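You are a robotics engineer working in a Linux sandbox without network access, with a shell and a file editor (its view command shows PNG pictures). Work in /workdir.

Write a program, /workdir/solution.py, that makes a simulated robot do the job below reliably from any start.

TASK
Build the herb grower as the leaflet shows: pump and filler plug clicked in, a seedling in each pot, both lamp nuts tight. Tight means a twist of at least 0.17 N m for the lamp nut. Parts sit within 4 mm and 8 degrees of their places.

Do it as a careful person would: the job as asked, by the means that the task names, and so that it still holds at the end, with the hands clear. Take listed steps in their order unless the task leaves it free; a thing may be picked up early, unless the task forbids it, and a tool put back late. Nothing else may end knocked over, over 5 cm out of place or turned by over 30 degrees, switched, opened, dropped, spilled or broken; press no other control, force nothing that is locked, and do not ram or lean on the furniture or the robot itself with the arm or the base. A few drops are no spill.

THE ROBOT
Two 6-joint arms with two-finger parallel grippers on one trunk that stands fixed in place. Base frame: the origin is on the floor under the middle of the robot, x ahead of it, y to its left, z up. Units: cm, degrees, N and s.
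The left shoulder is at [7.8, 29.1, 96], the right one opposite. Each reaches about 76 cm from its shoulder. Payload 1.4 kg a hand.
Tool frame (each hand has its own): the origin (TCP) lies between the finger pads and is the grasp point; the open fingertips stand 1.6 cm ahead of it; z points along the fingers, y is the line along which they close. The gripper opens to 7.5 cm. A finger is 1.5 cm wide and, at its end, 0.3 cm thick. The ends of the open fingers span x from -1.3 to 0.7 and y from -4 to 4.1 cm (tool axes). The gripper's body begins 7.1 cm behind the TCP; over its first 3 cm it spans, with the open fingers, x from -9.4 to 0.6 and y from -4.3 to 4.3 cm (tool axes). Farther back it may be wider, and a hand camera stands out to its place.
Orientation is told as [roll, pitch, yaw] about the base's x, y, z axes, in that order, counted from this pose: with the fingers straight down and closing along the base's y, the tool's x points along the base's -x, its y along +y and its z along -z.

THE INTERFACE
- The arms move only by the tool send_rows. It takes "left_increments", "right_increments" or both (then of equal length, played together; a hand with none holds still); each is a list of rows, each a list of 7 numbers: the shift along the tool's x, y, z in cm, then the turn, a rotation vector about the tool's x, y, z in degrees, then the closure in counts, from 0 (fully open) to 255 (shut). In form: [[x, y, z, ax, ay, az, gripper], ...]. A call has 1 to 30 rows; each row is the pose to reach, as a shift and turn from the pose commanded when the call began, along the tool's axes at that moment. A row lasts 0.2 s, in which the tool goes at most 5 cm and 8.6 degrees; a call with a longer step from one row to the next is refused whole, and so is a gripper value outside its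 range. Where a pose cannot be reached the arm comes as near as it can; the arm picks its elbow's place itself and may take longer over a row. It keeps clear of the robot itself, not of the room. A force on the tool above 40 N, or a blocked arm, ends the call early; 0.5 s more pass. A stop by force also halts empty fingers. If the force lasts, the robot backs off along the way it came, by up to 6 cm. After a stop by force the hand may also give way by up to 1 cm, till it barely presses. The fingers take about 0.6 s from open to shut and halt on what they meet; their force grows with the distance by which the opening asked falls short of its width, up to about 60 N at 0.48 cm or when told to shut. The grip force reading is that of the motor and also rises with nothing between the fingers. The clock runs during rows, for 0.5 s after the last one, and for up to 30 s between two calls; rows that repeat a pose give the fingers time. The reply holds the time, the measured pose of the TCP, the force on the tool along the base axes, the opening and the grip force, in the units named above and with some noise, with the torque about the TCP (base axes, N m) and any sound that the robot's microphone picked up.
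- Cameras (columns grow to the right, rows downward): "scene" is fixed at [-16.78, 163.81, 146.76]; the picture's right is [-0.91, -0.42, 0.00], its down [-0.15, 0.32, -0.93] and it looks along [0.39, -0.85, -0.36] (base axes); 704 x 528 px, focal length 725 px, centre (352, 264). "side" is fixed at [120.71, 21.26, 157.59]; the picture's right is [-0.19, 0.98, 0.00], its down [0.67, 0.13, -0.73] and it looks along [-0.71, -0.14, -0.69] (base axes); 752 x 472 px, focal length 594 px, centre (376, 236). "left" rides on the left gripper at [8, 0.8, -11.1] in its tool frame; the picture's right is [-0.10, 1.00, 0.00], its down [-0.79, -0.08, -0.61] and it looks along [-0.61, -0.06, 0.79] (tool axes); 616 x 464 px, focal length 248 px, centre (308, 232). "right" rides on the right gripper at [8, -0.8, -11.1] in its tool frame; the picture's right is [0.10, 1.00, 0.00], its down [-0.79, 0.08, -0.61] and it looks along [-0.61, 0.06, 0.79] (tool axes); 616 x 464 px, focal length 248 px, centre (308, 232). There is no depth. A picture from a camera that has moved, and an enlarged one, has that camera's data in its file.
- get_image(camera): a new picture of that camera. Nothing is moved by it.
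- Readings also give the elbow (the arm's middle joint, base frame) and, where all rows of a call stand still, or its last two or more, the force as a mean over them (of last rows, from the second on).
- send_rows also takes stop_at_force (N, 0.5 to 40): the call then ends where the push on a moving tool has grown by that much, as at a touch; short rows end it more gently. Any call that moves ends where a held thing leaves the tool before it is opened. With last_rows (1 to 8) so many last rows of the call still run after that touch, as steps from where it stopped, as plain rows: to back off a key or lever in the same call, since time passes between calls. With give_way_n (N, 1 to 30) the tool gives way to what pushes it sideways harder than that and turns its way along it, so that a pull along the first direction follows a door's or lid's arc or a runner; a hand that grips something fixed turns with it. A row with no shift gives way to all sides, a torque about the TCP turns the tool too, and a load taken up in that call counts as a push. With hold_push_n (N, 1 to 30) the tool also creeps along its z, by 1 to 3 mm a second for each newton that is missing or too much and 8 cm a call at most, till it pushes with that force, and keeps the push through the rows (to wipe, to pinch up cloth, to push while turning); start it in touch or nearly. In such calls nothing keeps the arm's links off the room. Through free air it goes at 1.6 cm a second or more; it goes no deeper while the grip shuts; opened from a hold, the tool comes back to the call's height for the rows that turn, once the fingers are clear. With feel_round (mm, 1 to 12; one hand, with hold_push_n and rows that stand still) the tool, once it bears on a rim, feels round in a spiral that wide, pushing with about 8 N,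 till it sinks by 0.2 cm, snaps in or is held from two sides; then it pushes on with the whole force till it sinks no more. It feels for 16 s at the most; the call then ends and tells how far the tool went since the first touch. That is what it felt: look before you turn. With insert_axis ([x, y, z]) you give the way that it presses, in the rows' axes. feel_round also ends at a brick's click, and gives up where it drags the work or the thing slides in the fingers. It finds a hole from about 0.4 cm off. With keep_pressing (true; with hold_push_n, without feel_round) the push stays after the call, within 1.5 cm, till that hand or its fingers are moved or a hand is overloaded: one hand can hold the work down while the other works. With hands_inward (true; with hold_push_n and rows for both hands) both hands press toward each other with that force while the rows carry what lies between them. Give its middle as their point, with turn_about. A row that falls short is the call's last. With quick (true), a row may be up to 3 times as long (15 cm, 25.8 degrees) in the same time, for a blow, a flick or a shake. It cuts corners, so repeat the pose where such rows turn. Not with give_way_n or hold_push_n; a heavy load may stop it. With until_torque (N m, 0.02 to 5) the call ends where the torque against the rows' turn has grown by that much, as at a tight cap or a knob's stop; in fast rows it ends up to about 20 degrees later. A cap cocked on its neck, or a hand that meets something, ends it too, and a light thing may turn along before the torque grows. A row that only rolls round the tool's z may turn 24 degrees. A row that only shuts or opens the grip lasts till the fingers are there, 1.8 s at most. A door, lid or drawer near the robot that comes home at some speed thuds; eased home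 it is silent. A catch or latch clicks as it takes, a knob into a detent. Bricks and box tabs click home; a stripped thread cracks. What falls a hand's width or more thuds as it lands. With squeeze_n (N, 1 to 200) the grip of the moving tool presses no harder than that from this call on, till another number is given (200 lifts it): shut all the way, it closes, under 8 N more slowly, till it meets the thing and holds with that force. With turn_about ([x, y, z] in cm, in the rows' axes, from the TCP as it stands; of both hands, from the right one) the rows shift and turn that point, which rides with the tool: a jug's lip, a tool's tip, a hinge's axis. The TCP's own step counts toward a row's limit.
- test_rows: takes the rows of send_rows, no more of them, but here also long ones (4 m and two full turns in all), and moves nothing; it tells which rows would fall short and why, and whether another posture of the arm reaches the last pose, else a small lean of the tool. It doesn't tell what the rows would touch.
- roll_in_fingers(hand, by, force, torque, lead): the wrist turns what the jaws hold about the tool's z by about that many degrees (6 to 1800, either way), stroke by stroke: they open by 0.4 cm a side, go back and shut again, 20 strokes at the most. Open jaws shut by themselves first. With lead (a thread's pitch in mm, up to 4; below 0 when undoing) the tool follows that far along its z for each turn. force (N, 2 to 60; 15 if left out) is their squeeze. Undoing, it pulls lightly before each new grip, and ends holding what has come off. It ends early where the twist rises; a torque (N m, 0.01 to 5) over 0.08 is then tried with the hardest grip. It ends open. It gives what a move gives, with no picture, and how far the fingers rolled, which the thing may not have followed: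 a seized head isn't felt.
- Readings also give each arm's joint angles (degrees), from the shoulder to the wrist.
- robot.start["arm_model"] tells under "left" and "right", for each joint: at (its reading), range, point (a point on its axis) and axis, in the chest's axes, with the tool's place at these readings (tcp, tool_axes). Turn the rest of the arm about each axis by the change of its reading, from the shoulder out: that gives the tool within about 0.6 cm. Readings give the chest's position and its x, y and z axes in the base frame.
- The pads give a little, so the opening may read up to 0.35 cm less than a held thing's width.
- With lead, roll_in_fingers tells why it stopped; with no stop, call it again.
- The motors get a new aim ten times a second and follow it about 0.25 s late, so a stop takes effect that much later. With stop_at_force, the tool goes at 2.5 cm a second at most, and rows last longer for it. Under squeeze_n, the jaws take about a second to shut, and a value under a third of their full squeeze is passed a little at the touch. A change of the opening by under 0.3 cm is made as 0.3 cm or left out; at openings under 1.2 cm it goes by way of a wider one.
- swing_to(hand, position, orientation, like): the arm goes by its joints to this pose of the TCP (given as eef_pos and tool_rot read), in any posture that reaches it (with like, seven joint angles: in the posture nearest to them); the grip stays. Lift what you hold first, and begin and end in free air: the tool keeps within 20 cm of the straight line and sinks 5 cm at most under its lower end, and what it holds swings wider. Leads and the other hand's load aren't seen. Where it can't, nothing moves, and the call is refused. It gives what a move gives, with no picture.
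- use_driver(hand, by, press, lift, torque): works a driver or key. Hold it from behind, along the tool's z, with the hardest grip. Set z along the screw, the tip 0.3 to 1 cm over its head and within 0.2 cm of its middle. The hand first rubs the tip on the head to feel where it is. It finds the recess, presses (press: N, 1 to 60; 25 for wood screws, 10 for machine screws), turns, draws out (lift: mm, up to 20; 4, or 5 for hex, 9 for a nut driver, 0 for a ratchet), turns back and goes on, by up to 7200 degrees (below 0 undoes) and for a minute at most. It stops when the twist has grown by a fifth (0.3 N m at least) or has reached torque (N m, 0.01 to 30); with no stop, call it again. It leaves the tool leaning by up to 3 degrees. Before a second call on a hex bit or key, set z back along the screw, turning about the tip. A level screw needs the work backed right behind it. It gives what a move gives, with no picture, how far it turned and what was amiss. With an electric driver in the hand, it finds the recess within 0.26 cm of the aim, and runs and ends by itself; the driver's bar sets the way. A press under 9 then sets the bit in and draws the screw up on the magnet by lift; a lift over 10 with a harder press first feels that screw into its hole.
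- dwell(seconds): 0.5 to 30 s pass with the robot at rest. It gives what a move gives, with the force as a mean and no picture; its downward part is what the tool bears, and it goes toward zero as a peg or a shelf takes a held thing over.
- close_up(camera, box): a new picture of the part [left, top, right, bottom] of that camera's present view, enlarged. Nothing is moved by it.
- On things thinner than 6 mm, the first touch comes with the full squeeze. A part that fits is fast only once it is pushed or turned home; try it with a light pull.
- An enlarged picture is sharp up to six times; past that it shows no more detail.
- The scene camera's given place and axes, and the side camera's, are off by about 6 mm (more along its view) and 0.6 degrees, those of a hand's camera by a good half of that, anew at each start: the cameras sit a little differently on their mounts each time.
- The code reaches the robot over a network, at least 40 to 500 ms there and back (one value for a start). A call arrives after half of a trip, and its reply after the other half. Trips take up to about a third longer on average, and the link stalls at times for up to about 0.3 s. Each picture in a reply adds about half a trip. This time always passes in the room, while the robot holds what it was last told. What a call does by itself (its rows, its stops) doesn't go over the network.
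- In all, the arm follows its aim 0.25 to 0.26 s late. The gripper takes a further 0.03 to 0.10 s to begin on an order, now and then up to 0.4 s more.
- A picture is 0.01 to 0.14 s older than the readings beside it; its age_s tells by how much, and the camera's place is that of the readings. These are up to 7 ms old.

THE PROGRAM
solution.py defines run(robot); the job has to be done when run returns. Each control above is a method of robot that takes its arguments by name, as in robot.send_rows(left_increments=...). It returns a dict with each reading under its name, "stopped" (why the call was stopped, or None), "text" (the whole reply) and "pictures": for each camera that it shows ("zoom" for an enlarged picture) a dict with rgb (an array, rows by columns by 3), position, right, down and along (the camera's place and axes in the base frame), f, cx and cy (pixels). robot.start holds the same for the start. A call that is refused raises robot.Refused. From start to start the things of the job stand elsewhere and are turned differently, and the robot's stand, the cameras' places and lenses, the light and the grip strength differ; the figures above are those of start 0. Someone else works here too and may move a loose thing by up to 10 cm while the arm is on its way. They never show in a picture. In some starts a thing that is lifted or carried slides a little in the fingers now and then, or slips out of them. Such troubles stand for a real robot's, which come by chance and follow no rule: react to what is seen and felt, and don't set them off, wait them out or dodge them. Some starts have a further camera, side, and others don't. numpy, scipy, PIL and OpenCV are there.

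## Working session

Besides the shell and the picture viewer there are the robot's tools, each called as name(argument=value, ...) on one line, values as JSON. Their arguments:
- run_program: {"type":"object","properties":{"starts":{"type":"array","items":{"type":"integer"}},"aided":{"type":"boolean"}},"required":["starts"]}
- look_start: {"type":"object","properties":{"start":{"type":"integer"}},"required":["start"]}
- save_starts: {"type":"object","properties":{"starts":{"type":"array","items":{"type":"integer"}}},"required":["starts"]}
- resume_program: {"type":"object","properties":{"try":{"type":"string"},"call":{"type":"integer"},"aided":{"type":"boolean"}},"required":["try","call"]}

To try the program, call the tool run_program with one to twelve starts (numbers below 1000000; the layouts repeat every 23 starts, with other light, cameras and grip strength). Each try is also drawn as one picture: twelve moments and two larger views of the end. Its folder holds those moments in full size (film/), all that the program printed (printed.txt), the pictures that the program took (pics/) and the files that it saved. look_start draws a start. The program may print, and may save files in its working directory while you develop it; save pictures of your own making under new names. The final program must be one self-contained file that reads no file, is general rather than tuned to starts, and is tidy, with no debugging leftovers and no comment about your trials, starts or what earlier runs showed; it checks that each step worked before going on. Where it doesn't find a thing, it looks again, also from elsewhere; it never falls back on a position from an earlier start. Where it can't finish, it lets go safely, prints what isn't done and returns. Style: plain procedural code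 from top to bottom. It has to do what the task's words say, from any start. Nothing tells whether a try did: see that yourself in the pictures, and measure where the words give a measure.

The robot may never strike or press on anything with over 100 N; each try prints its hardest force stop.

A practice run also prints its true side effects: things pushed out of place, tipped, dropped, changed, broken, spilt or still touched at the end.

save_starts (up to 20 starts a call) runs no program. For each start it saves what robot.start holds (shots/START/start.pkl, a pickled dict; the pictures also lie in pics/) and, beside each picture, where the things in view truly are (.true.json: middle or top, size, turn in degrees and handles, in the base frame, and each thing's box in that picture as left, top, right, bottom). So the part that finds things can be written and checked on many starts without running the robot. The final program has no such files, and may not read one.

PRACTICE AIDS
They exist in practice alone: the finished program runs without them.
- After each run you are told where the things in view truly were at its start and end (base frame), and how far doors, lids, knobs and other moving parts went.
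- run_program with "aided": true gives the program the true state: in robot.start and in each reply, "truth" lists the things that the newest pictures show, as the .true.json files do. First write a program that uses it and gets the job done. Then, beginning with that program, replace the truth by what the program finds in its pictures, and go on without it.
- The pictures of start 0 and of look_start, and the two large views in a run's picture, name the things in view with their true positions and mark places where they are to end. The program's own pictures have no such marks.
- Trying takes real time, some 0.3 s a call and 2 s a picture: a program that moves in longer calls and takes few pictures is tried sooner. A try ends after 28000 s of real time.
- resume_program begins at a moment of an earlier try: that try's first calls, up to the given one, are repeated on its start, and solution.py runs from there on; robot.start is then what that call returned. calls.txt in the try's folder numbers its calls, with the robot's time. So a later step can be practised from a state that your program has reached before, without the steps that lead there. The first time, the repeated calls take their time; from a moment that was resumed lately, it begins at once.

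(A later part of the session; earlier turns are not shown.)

View /workdir/tmp/g.png

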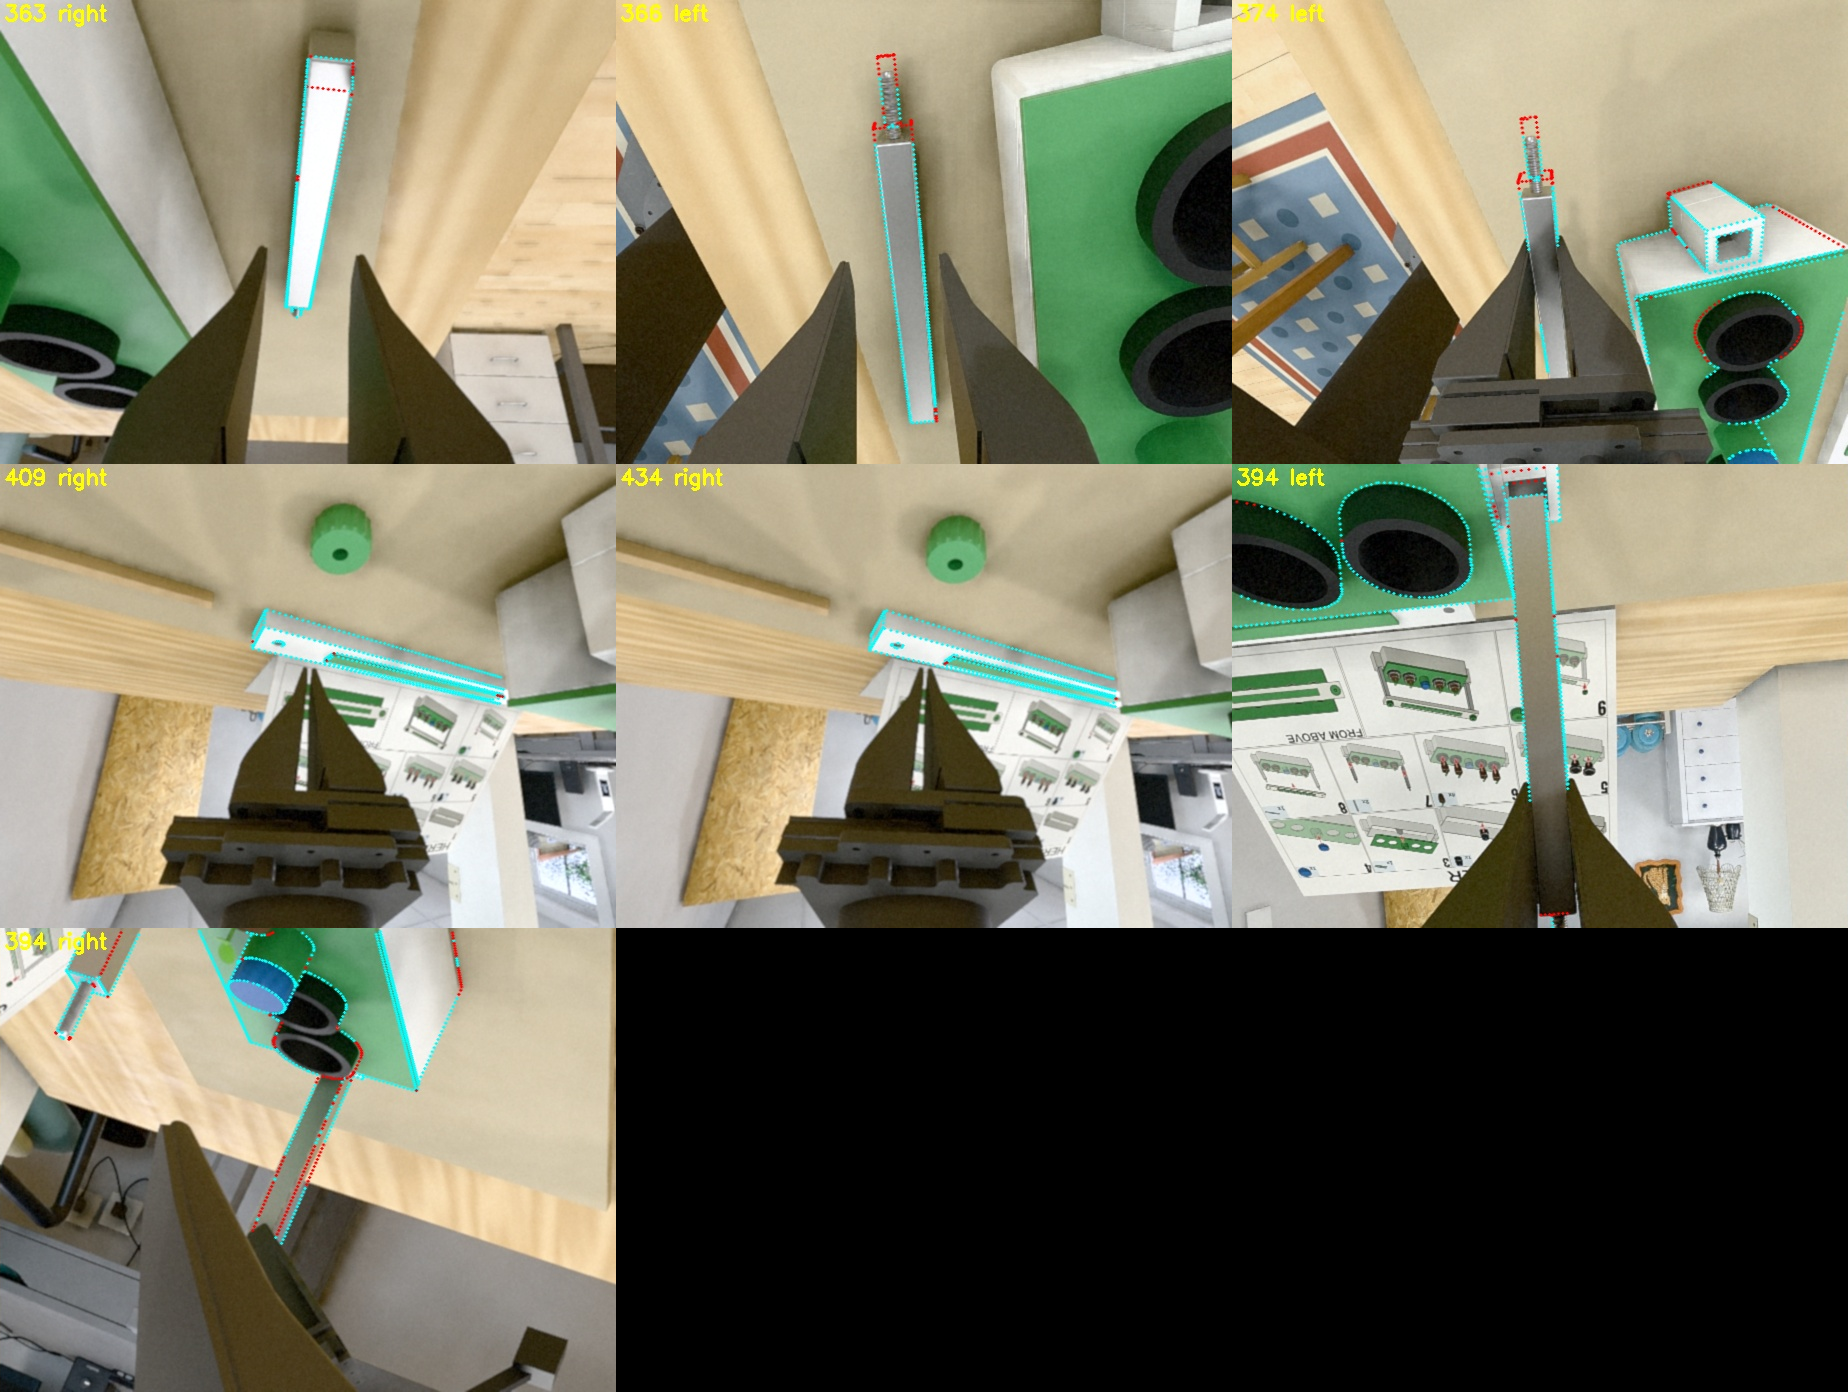

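```bash
cd /workdir && ls && wc -l src/*.py dev/*.py && cat dev/build.sh && cat src/kin.py src/geo.py src/hand.py
```

```text
__pycache__
dev
pics
runs
shots
solution.py
src
start0
tmp
   161 src/arms.py
   130 src/calib.py
   131 src/find.py
   108 src/fit.py
   125 src/geo.py
   134 src/ground.py
    44 src/hand.py
    27 src/job.py
   139 src/kin.py
    32 src/parts.py
   281 src/plan.py
    87 src/see.py
   221 src/skills.py
    19 src/survey.py
    13 dev/barreach.py
    52 dev/design.py
    25 dev/dims.py
    31 dev/dims2.py
    12 dev/e1.py
    22 dev/e2.py
    22 dev/e3.py
    28 dev/e4.py
    22 dev/e5.py
    57 dev/expbase.py
    23 dev/fitj.py
     6 dev/fm.py
    13 dev/free.py
    35 dev/gt.py
    93 dev/lib.py
    14 dev/mont.py
    43 dev/pba.py
    43 dev/pba2.py
    54 dev/pba3.py
     5 dev/s1.py
    12 dev/s2.py
     8 dev/s3.py
    81 dev/sfm.py
    27 dev/shapes0.py
    12 dev/survey.py
     5 dev/t1.py
    21 dev/t10.py
    24 dev/t11.py
    14 dev/t12.py
    29 dev/t13.py
    12 dev/t14.py
    16 dev/t15.py
    16 dev/t16.py
    35 dev/t17.py
    15 dev/t18.py
    24 dev/t19.py
     8 dev/t2.py
    12 dev/t3.py
    28 dev/t4.py
    13 dev/t5.py
    18 dev/t6.py
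    11 dev/t7.py
     7 dev/t8.py
    13 dev/t9.py
    26 dev/tcal.py
    13 dev/track.py
    14 dev/truths.py
    31 dev/tsweep.py
    57 dev/wrap.py
    39 dev/x1.py
    10 dev/x2.py
  2903 total
#!/bin/bash
# usage: build.sh [dev file replacing job's run]
cd /workdir; : > tmp/sol.py
for f in kin geo hand parts arms see fit calib survey ground find plan skills job; do [ -f src/$f.py ] && cat src/$f.py >> tmp/sol.py; done
if [ "$1" = final ]; then grep -v '# DEV$' tmp/sol.py > solution.py; else cat tmp/sol.py "$@" dev/wrap.py > solution.py; fi
python -m py_compile solution.py; wc -l solution.py
import itertools
import math
import cv2
import numpy as np
from scipy import ndimage, sparse
from scipy.linalg import block_diag
from scipy.sparse.csgraph import connected_components
from scipy.spatial import ConvexHull, KDTree
from scipy.spatial.transform import Rotation

# ---------------------------------------------------------------- poses

UP = np.array([0.0, 0.0, 1.0])


def unit(v):
    v = np.asarray(v, float)
    return v / (np.linalg.norm(v, axis=-1, keepdims=True) + 1e-12)


def turn(vector):
    """Rotation matrix of a rotation vector in degrees."""
    return cv2.Rodrigues(np.radians(np.asarray(vector, float)))[0]


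def turn_of(R):
    """Rotation vector, in degrees, of a rotation matrix."""
    return Rotation.from_matrix(R[:3, :3]).as_rotvec(degrees=True)


def pose(p=(0, 0, 0), R=None):
    T = np.eye(4)
    T[:3, 3] = p
    if R is not None:
        T[:3, :3] = R
    return T


def inv(T):
    return pose(-T[:3, :3].T @ T[:3, 3], T[:3, :3].T)


def apply(T, points):
    return np.asarray(points, float) @ T[:3, :3].T + T[:3, 3]


def shifted(T, by):
    return pose(T[:3, 3] + np.asarray(by, float), T[:3, :3])


def about(point, vector):
    """The motion that turns by a rotation vector about a point."""
    R = turn(vector)
    return pose(point - R @ point, R)


def between(A, B, s):
    return pose(A[:3, 3] * (1 - s) + B[:3, 3] * s, A[:3, :3] @ turn(s * turn_of(A[:3, :3].T @ B[:3, :3])))


def gap(A, B):
    """Distance and angle from one pose to another."""
    cosine = (np.sum(A[:3, :3] * B[:3, :3]) - 1) / 2
    return float(np.linalg.norm(A[:3, 3] - B[:3, 3])), math.degrees(math.acos(max(-1.0, min(1.0, cosine))))


def angle(a, b):
    return math.degrees(math.acos(max(-1.0, min(1.0, float(unit(a) @ unit(b))))))


# ---------------------------------------------------------------- the arms

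HANDS = ("left", "right")
SIDE = {"left": 1.0, "right": -1.0}
ARM_BASE = {"left": np.array([6.0, 30.0, 96.0]), "right": np.array([6.0, -30.0, 96.0])}
SHOULDER_OUT, UPPER_ARM, FOREARM, ELBOW_ZERO, WRIST, HAND, CRANK = 2.0, 26.4, 25.224, 13.76, 7.4, 16.63, 4.4
JOINT_LOW = np.array([-140.0, -88.0, 18.0, -88.0, -88.0, -118.0])
JOINT_HIGH = np.array([140.0, 118.0, 175.0, 88.0, 88.0, 118.0])
FINGERS_DOWN = np.diag([-1.0, 1.0, -1.0])


def tool_turn(heading, tilt=0.0, lean=0.0):
    """Fingers down, then leant about the heading, tilted toward it, with the camera on the side away from it."""
    return turn([0, 0, heading]) @ turn([lean, 0, 0]) @ turn([0, -tilt, 0]) @ FINGERS_DOWN


def joints_read(hand, reply):
    q = reply[hand + "_joint angles"]
    s = SIDE[hand]
    return np.array([-s * q[0], q[1], q[3], q[4], s * (q[5] - 90), s * q[6]])


def pose_read(hand, reply):
    R = Rotation.from_euler("xyz", reply[hand + "_tool_rot"], degrees=True).as_matrix() @ FINGERS_DOWN
    return pose(reply[hand + "_eef_pos"], R)


def chain(hand, q):
    """The tool's pose, and a point on each joint's axis with that axis."""
    a = np.radians(q)
    out = np.array([math.cos(a[0]), math.sin(a[0]), 0.0])
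    across = np.array([-out[1], out[0], 0.0])
    slopes = (a[1], a[1] + a[2] - math.radians(ELBOW_ZERO), a[1] + a[2] + a[3])
    upper, fore, link = [out * math.sin(s) + UP * math.cos(s) for s in slopes]
    shoulder = ARM_BASE[hand] + SHOULDER_OUT * out
    elbow = shoulder + UPPER_ARM * upper
    wrist = elbow + FOREARM * fore
    knuckle = wrist + WRIST * link
    ahead = -out * math.cos(slopes[2]) + UP * math.sin(slopes[2])
    z = link * math.cos(a[4]) + across * math.sin(a[4])
    side = across * math.cos(a[4]) - link * math.sin(a[4])
    x = -ahead * math.cos(a[5]) - side * math.sin(a[5])
    y = side * math.cos(a[5]) - ahead * math.sin(a[5])
    T = pose(knuckle + HAND * z + CRANK * x, np.array([x, y, z]).T)
    return T, np.array([ARM_BASE[hand], shoulder, elbow, wrist, knuckle, knuckle]), np.array([UP, across, across, across, ahead, -z])


def joints_for(hand, T):
    """Joint angles that give a tool pose, or each of many. They are not numbers where it is out of reach."""
    x, z = T[..., :3, 0].T, T[..., :3, 2].T
    k = (T[..., :3, 3] - ARM_BASE[hand]).T - HAND * z - CRANK * x
    azimuth = np.arctan2(k[1], k[0])
    c, s = np.cos(azimuth), np.sin(azimuth)
    slope = np.arctan2(z[0] * c + z[1] * s, z[2]) % (2 * math.pi)
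    swing = np.arcsin((z[1] * c - z[0] * s) * 0.999999)
    r, h = np.hypot(k[0], k[1]) - SHOULDER_OUT - WRIST * np.sin(slope), k[2] - WRIST * np.cos(slope)
    cosine = (r * r + h * h - UPPER_ARM ** 2 - FOREARM ** 2) / (2 * UPPER_ARM * FOREARM)
    bend = np.arccos(np.where(np.abs(cosine) < 1, cosine, np.nan))
    lift = np.arctan2(r, h) - np.arctan2(FOREARM * np.sin(bend), UPPER_ARM + FOREARM * np.cos(bend))
    x_out, x_across = x[0] * c + x[1] * s, x[1] * c - x[0] * s
    x_ahead = -x_out * np.cos(slope) + x[2] * np.sin(slope)
    x_side = x_across * np.cos(swing) - (x_out * np.sin(slope) + x[2] * np.cos(slope)) * np.sin(swing)
    elbow = bend + math.radians(ELBOW_ZERO)
    return np.degrees([azimuth, lift, elbow, slope - lift - elbow, swing, np.arctan2(-x_side, -x_ahead)]).T


def leeway(q):
    """How far each joint is from the nearer end of its range."""
    return np.nan_to_num(np.minimum(q - JOINT_LOW, JOINT_HIGH - q), nan=-99)


# ---------------------------------------------------------------- shapes made of convex solids

BLACK, BROWN, GREEN, BLUE, WHITE, METAL, WOOD, OTHER = range(8)


def solid(points, colour=OTHER, holes=(), outlined=True):
    """The convex hull of points, less its holes: bounding planes, and edges with the normals on both sides."""
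    points = np.asarray(points, float)
    hull = ConvexHull(points)
    edges = []
    for i, others in enumerate(hull.neighbors):
        for corner, j in enumerate(others):
            if i < j and hull.equations[i, :3] @ hull.equations[j, :3] < 0.99999:
                a, b = points[np.delete(hull.simplices[i], corner)]
                edges.append([a, b, hull.equations[i, :3], hull.equations[j, :3]])
    planes = np.unique(np.round(hull.equations, 6) + 0.0, axis=0)
    frame = np.array(edges)
    for hole in holes:
        for a, b, _, _ in hole["edges"]:
            depth = planes[:, :3] @ ((a + b) / 2) + planes[:, 3]
            if depth.max() > -1e-3:
                edges.append([a, b, planes[depth.argmax(), :3], np.zeros(3)])
    middle = (points.min(0) + points.max(0)) / 2
    return dict(points=points, normals=planes[:, :3], offsets=planes[:, 3], frame=frame, colour=colour, holes=holes,
                edges=np.array(edges)[:len(edges) * outlined], middle=middle,
                radius=np.linalg.norm(points - middle, axis=1).max())


def block(half_x, half_y, low, high, x=0.0, y=0.0, bevel=0.0):
    return [(x + i * (half_x - u), y + j * (half_y - bevel + u), z)
            for i in (-1, 1) for j in (-1, 1) for u in {0.0, bevel} for z in (low, high)]


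def lathe(*rings, x=0.0):
    """Points on rings, each given as (radius, height), round an upright axis."""
    around = np.arange(20) * math.pi / 10
    return [(x + 1.008 * r * math.cos(a), 1.008 * r * math.sin(a), z) for r, z in rings for a in around]


def along_edges(a, b, spacing):
    """Evenly spread points on the segments from a to b, and the segment that each lies on."""
    ends = np.cumsum(np.linalg.norm(b - a, axis=1) / spacing)
    starts = np.r_[0, ends[:-1]]
    marks = np.arange(0.5, ends[-1])
    which = np.searchsorted(ends, marks)
    share = (marks - starts[which]) / (ends - starts)[which]
    return a[which] + (b - a)[which] * share[:, None], which


def shape(*solids):
    """Solids joined into one, with a skin of points along their edges."""
    points, frame, edges = [np.vstack([s[name] for s in solids]) for name in ("points", "frame", "edges")]
    middle = (points.min(0) + points.max(0)) / 2
    radius = np.linalg.norm(points - middle, axis=1).max()
    spacing = 0.35 + radius / 20
    skin = np.vstack([points, along_edges(frame[:, 0], frame[:, 1], spacing)[0]])
    skin = skin[np.unique(np.round(1.5 * skin / spacing), axis=0, return_index=True)[1]]
    return dict(solids=solids, points=points, edges=edges, skin=skin, middle=middle, radius=radius)


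def middle_of(body):
    return apply(body["T"], body["shape"]["middle"])


def ray_span(part, origin, rays, grow=0.0):
    """Where rays enter and leave a convex solid."""
    slope = rays @ part["normals"].T
    slope[slope == 0] = 1e-9
    t = (grow - part["normals"] @ origin - part["offsets"]) / slope
    return np.where(slope < 0, t, -np.inf).max(1), np.where(slope > 0, t, np.inf).min(1)


def rays_near(part, origin, rays):
    to = part["middle"] - origin
    room = to @ to - part["radius"] ** 2
    return np.arange(len(rays)) if room < 0 else np.flatnonzero(rays @ to > math.sqrt(room))


def cast(origin, rays, bodies):
    """For unit rays from one point: the distance to the first body met, that body's index and its colour there."""
    depth, who, colour = np.full(len(rays), 1e4), np.full(len(rays), -1), np.full(len(rays), OTHER)
    for index, body in enumerate(bodies):
        R = body["T"][:3, :3]
        eye, local = (origin - body["T"][:3, 3]) @ R, rays @ R
        near = rays_near(body["shape"], eye, local)
        for part in body["shape"]["solids"] if len(near) else ():
            k = near[rays_near(part, eye, local[near])]
            if not len(k):
                continue
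            enter, leave = ray_span(part, eye, local[k])
            for hole in part["holes"]:
                first, last = ray_span(hole, eye, local[k], 0.002)
                enter = np.where((first <= enter) & (enter < last), last, enter)
            hit = (enter < leave) & (enter > 0) & (enter < depth[k])
            depth[k[hit]], who[k[hit]], colour[k[hit]] = enter[hit], index, part["colour"]
    return depth, who, colour


def clearances(points, bodies, most=3.0):
    """Each point's distance to the nearest body, negative inside one, told up to `most`."""
    room = np.full(len(points), float(most))
    middle = (points.min(0) + points.max(0)) / 2
    spread = np.linalg.norm(points.max(0) - middle)
    for body in bodies:
        if math.dist(middle_of(body), middle) > spread + body["shape"]["radius"] + most:
            continue
        local = (points - body["T"][:3, 3]) @ body["T"][:3, :3]
        for part in body["shape"]["solids"]:
            k = np.flatnonzero(((local - part["middle"]) ** 2).sum(1) < (part["radius"] + most) ** 2)
            if len(k):
                outside = (local[k] @ part["normals"].T + part["offsets"]).max(1)
                for hole in part["holes"]:
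                    outside = np.maximum(outside, -(local[k] @ hole["walls"][:, :3].T + hole["walls"][:, 3]).max(1))
                room[k] = np.minimum(room[k], outside)
    return room


def hollow(points, floor=False):
    """An upright hole, open at the top and, unless it has a floor, at the bottom."""
    hole = solid(points)
    planes = np.c_[hole["normals"], hole["offsets"]]
    hole["walls"] = planes[(planes[:, 2] < 0.9) & ((planes[:, 2] > -0.9) | floor)]
    return hole


# ---------------------------------------------------------------- the shape of an arm

def finger(side):
    """One finger, from cross-sections given as (z, x from, x to, thickness); its pad lies in y = 0."""
    def through(*sections):
        return solid([(x, side * y, z) for z, x0, x1, thick in sections for x in (x0, x1) for y in (0, thick)], BLACK)
    return shape(through((1.55, -0.7, 0.4, 0.25), (0.8, -1.25, 0.7, 0.35), (-1.3, -2.65, 0.75, 0.65)),
                 through((-1.3, -2.65, 0.75, 0.65), (-5.1, -5.8, 0.9, 2.2)),
                 through((-4.0, -5.0, 0.8, 1.7), (-5.2, -9.9, 0.9, 2.2), (-7.0, -9.9, 0.9, 2.2)))


def palm(side):
    lens = pose([8.0, 0.76 * side, -11.1], turn([0, 0, 5.6 * side]) @ turn([0, -37.7, 0]))
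    return shape(solid(block(5.15, 4.3, -8.3, -6.3, x=-4.3), BLACK),
                 solid(block(1.2, 1.6, -10.5, -8.3, x=-8.3), BLACK),
                 solid(block(3.0, 3.0, -19.8, -8.3, x=-4.4, bevel=1.75), BLACK),
                 solid(block(4.7, 0.6, -12.6, -11.5, x=3.3, y=0.5 * side), BLACK),
                 solid(apply(lens, block(1.2, 1.2, -2.7, -0.2)), BLACK))


FINGERS = {side: finger(side) for side in (-1, 1)}
PALMS = {hand: palm(SIDE[hand]) for hand in HANDS}
PALM_CORNERS = [(x, y, -6.3) for x in (-9.45, 0.85) for y in (-4.3, 4.3)] + [(9.1, 0, -10.6), (10.6, 0, -12.5)]
WRIST_SHAPE = shape(solid(block(3.3, 3.6, -3.3, 4.4), BLACK), solid(block(3.5, 3.0, 3.0, 10.5, x=-6.8), BLACK))
FOREARM_SHAPE = shape(solid(block(3.5, 3.3, -4.0, 2.0, x=-2.5) + block(3.0, 3.3, 23.0, 25.0), WHITE))
UPPER_ARM_SHAPE = shape(solid(block(3.8, 4.2, -4.0, 30.0), WHITE))
TRUNK = shape(solid(block(12, 42, 78, 86, x=4), BLACK), solid(block(8, 8, 0, 78, x=2), BLACK))


def hand_bodies(hand, T, width):
    return [dict(kind="hand", shape=PALMS[hand], T=T)] + \
           [dict(kind="hand", shape=FINGERS[side], T=T @ pose([0, side * width / 2, 0])) for side in (-1, 1)]


def arm_bodies(hand, q, width):
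    T, places, axes = chain(hand, q)
    bodies = hand_bodies(hand, T, width)
    for i, link in enumerate((UPPER_ARM_SHAPE, FOREARM_SHAPE, WRIST_SHAPE)):
        z = unit(places[i + 2] - places[i + 1])
        x = np.array([axes[1, 1] * z[2], -axes[1, 0] * z[2], axes[1, 0] * z[1] - axes[1, 1] * z[0]])
        bodies.append(dict(kind="arm", shape=link, T=pose(places[i + 1], np.array([x, axes[1], z]).T)))
    return bodies
```

```bash
cd /workdir && cat src/parts.py src/arms.py
```

```text
# ---------------------------------------------------------------- the kit

SOCKETS = (-15.2, 15.2)
POT_HOLES = (-10.6, -5.2, 5.2, 10.6)

SHAPES = dict(
    tank=shape(solid(block(13.87, 4.96, 0, 6.0, bevel=0.25), WHITE, [hollow(block(13.62, 4.72, 0.4, 6.0), True)]),
               *[solid(block(1.24, 1.24, 0, 5.55, x=x), WHITE, [hollow(block(0.76, 0.76, 2.4, 5.55, x=x), True)])
                 for x in SOCKETS],
               solid(lathe((1.77, 0.4), (1.77, 1.2)), GREEN, [hollow(lathe((1.45, 0.4), (1.45, 1.2)))])),
    deck=shape(solid(block(13.9, 5.0, 0.7, 1.03), GREEN, [hollow(lathe((1.94, 0.7), (1.94, 1.03), x=x)) for x in POT_HOLES]),
               solid(block(13.4, 4.5, 0, 0.7), GREEN, [hollow(block(13.2, 4.3, 0, 0.7))]),
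               solid(lathe((1.49, 1.03), (1.49, 3.07)), GREEN, [hollow(lathe((1.0, 1.03), (1.0, 3.07)))])),
    bar=shape(solid(block(16.8, 1.9, 0, 1.28), WHITE, [hollow(lathe((0.41, 0), (0.41, 1.28), x=x)) for x in SOCKETS]),
              solid(block(10.95, 0.78, 1.28, 1.55), GREEN)),
    post=shape(solid(block(0.69, 0.69, 0, 14.95), METAL), solid(lathe((0.29, 14.95), (0.29, 17.15)), METAL)),
    pot=shape(solid(lathe((1.35, 0), (1.83, 3.18)), BLACK, [hollow(lathe((1.2, 0.3), (1.65, 3.18)), True)]),
              solid(lathe((2.29, 3.18), (2.29, 4.28)), BLACK, [hollow(lathe((1.7, 3.18), (1.7, 4.28)))])),
    pump=shape(solid(lathe((1.39, 0), (1.39, 2.4)), BLACK), solid(lathe((1.22, 2.4), (1.22, 3.95)), BLACK),
               solid(lathe((0.38, 3.95), (0.38, 4.47)), BLUE)),
    seedling=shape(solid(lathe((0.95, 0), (1.47, 2.8), (1.49, 4.8)), BROWN), solid(block(0.1, 0.1, 4.8, 6.7), GREEN, (), False)),
    plug=shape(solid(lathe((0.88, 0), (0.88, 0.6)), BLUE), solid(lathe((1.45, 0.6), (1.45, 1.8)), BLUE)),
    nut=shape(solid(lathe((1.18, 0), (1.18, 1.2)), GREEN, [hollow(lathe((0.32, 0), (0.32, 1.2)))])))

COUNTS = dict(tank=1, deck=1, bar=1, post=2, pot=4, pump=1, seedling=4, plug=1, nut=2)

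# The tilts at which each part can rest, and the height over the table at which it is looked for.
RESTS = dict(tank=(0,), deck=(0,), bar=(0,), post=(90,), pot=(0, 75, 180), pump=(0, 92), seedling=(0, 80),
             plug=(0, 45, 90, 180), nut=(0, 90))
HEIGHTS = dict(tank=6.3, deck=1.9, bar=2.0, post=2.4, pot=2.8, pump=1.9, seedling=2.0, plug=1.6, nut=1.2)


# ---------------------------------------------------------------- where an arm truly is

JOB = {}
ARMS = {}

# An arm's faults: joint zeros, sag per N m, backlash, the slack of joint 5, the trim and the camera's seat.
# The trim is a shift and turn of the whole arm, made by the joints, that takes out most of what the zeros do to the tool.
ZEROS, SAG, LASH, SLACK, TRIM, SEAT = (slice(a, b) for a, b in ((0, 6), (6, 12), (12, 18), (18, 19), (19, 25), (25, 31)))
USUAL_FAULTS = np.r_[[0] * 6, 0, 0.044, 0.04, 0.34, 0.33, 0.3, -0.1, [-0.045] * 5, 0.15, 0.08, 0, -0.18, 0, -0.72, [0] * 7]
FAULT_DOUBT = np.r_[1, 0.7, 0.7, [3.5] * 3, [0.008] * 3, [0.08] * 3, [0.03] * 6, 0.05, [0.12] * 3, [0.15] * 3, [0.3] * 6]
TRIM_PER_ZERO = np.array([[0, 0, 0.46, 0.41, 0, 0], [0, 0, 0, 0, -0.142, 0.079], [0, 0, 0.18, -0.081, 0, 0],
                          [0, 0, 0, 0, 0, 0], [0, -0.88, -0.33, 0, 0, 0], [-1, 0, 0, 0, -0.246, 0]])
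MOST_TRIM = 8.6


class Trouble(Exception):
    """A step that didn't go as it should."""


def begin(robot):
    JOB.clear()
    JOB.update(robot=robot, scene=[dict(kind="trunk", shape=TRUNK, T=pose())], lenses={})
    for camera, picture in robot.start["pictures"].items():
        JOB["lenses"][camera] = dict(lens_of(picture), T=camera_read(picture), gain=np.ones(3))
    for hand in HANDS:
        read = pose_read(hand, robot.start)
        ARMS[hand] = dict(command=read, aim=read, lead=np.zeros(6), way=np.zeros(6), counts=0, load=None, faults=USUAL_FAULTS.copy(),
                          mount=inv(read) @ camera_read(robot.start["pictures"][hand]))
    note(robot.start)


def lens_of(picture):
    return dict(f=picture["f"], centre=np.array([picture["cx"], picture["cy"]]) - 0.5, size=np.array(picture["rgb"].shape[1::-1]))


def camera_read(picture):
    axes = np.array([picture["right"], picture["down"], picture["along"]]).T
    return pose(picture["position"], Rotation.from_matrix(axes).as_matrix())


def joint_errors(hand, q, way):
    """How far the joints are from their readings, and how that changes with each of the arm's faults."""
    T, places, axes = chain(hand, q)
    centres = np.array([places[1], (places[1] + places[2]) / 2, (places[2] + places[3]) / 2,
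                        places[4] + 5 * axes[4], places[4], apply(T, [-4.2, 0, -9])])
    borne = np.triu(np.tile([0, 1.5, 1.0, 0.45, 0.4, 0.7], (6, 1))) * 0.0981
    levers = borne @ centres - borne.sum(1)[:, None] * places
    torques = axes[:, 1] * levers[:, 0] - axes[:, 0] * levers[:, 1]
    trimming = np.linalg.inv(np.c_[np.radians(np.cross(axes, ARM_BASE[hand] - places)), axes].T)
    trim = trimming @ ARMS[hand]["faults"][TRIM]
    worst = np.abs(trim).argmax()
    effects = np.c_[np.eye(6), np.diag(torques), np.diag(way), np.eye(6)[4] * np.tanh(torques / 0.1),
                    trimming * MOST_TRIM / max(MOST_TRIM, abs(trim[worst])), np.zeros((6, 6))]
    errors = effects @ ARMS[hand]["faults"]
    if abs(trim[worst]) > MOST_TRIM:
        effects[:, TRIM] -= np.outer(trim / trim[worst], effects[worst, TRIM])
    return errors, effects


def readings_for(hand, true, way=np.zeros(6)):
    q = true
    for _ in range(4):
        q = np.maximum(true - joint_errors(hand, q, way)[0], JOINT_LOW - 1)
    return q


def seat_of(hand):
    seat = ARMS[hand]["faults"][SEAT]
    return pose(seat[:3], turn(seat[3:]))


def note(reply):
    """Take a reply's readings, and work out where the arms and their loads truly are."""
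    JOB["reply"] = reply
    for hand, arm in ARMS.items():
        q = joints_read(hand, reply)
        true = q + joint_errors(hand, q, arm["way"])[0]
        arm.update(q=q, true=true, read=pose_read(hand, reply), width=reply[hand + "_grip_width"],
                   force=np.array(reply.get(hand + "_mean force", reply[hand + "_ft_force"])),
                   moment=np.array(reply[hand + "_moment"]))
        arm["mend"] = chain(hand, true)[0] @ inv(chain(hand, q)[0])
        arm["T"] = arm["mend"] @ arm["read"]
        if arm["load"]:
            arm["load"]["T"] = arm["T"] @ arm["grasp"]


def ask(control, **arguments):
    reply = getattr(JOB["robot"], control)(**arguments)
    note(reply)
    return reply


def reach(hand, T, margin=3.0):
    """True joint angles for a true tool pose, or None where they or their readings would be out of range."""
    q = joints_for(hand, T)
    least = leeway(q).min()
    if margin < least < margin + MOST_TRIM:
        least = leeway(q - joint_errors(hand, q, np.zeros(6))[0]).min()
    return q if least > margin else None


def robot_bodies(hand):
    return arm_bodies(hand, ARMS[hand]["true"], ARMS[hand]["width"])


# ---------------------------------------------------------------- moving an arm

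def counts_for(width):
    return int(np.clip(round((7.5 - width) * 34.3), 0, 255))


def commands_for(hand, path):
    """The poses to command for a path of true joint angles."""
    arm = ARMS[hand]
    commands = []
    for before, q in zip([arm["true"]] + path, path):
        arm["way"] = np.clip(arm["way"] + (q - before) / 0.4, -1, 1)
        commands.append(chain(hand, readings_for(hand, q, arm["way"]))[0])
    arm["aim"] = chain(hand, path[-1])[0]
    return commands


def in_steps(start, poses, length=4.8, degrees=8.4):
    """The poses, with more between them wherever a step would be longer than allowed."""
    steps = []
    for A, B in zip([start] + poses, poses):
        count = max(1, math.ceil(max(np.divide(gap(A, B), (length, degrees)))))
        steps += [between(A, B, (i + 1) / count) for i in range(count)]
    return steps


def send(commands, **options):
    """Play commanded poses for one hand or both."""
    commands = {hand: in_steps(ARMS[hand]["command"], poses) for hand, poses in commands.items()}
    count = max(map(len, commands.values()))
    for first in range(0, count, 30):
        rows = {}
        for hand, poses in commands.items():
            arm = ARMS[hand]
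            batch = [poses[min(i, len(poses) - 1)] for i in range(first, min(first + 30, count))]
            steps = [inv(arm["command"]) @ T for T in batch]
            rows[hand + "_increments"] = [[*D[:3, 3].tolist(), *turn_of(D).tolist(), arm["counts"]] for D in steps]
            arm["command"] = batch[-1]
        stopped = ask("send_rows", **rows, **options)["stopped"]
        if stopped:
            for hand in commands:
                ARMS[hand].update(command=ARMS[hand]["read"], aim=ARMS[hand]["T"], lead=np.zeros(6))
            raise Trouble(stopped)


def follow(hand, path, **options):
    send({hand: commands_for(hand, path)}, **options)


def by_joints(hand, a, b, length=3.5, degrees=7.0):
    """A path that turns all joints evenly from one set of angles to another."""
    poses = [chain(hand, a + (b - a) * s)[0] for s in np.linspace(0, 1, 5)]
    count = max(1, math.ceil(4 * np.max([np.divide(gap(A, B), (length, degrees)) for A, B in zip(poses, poses[1:])])))
    return [a + (b - a) * (i + 1) / count for i in range(count)]
```

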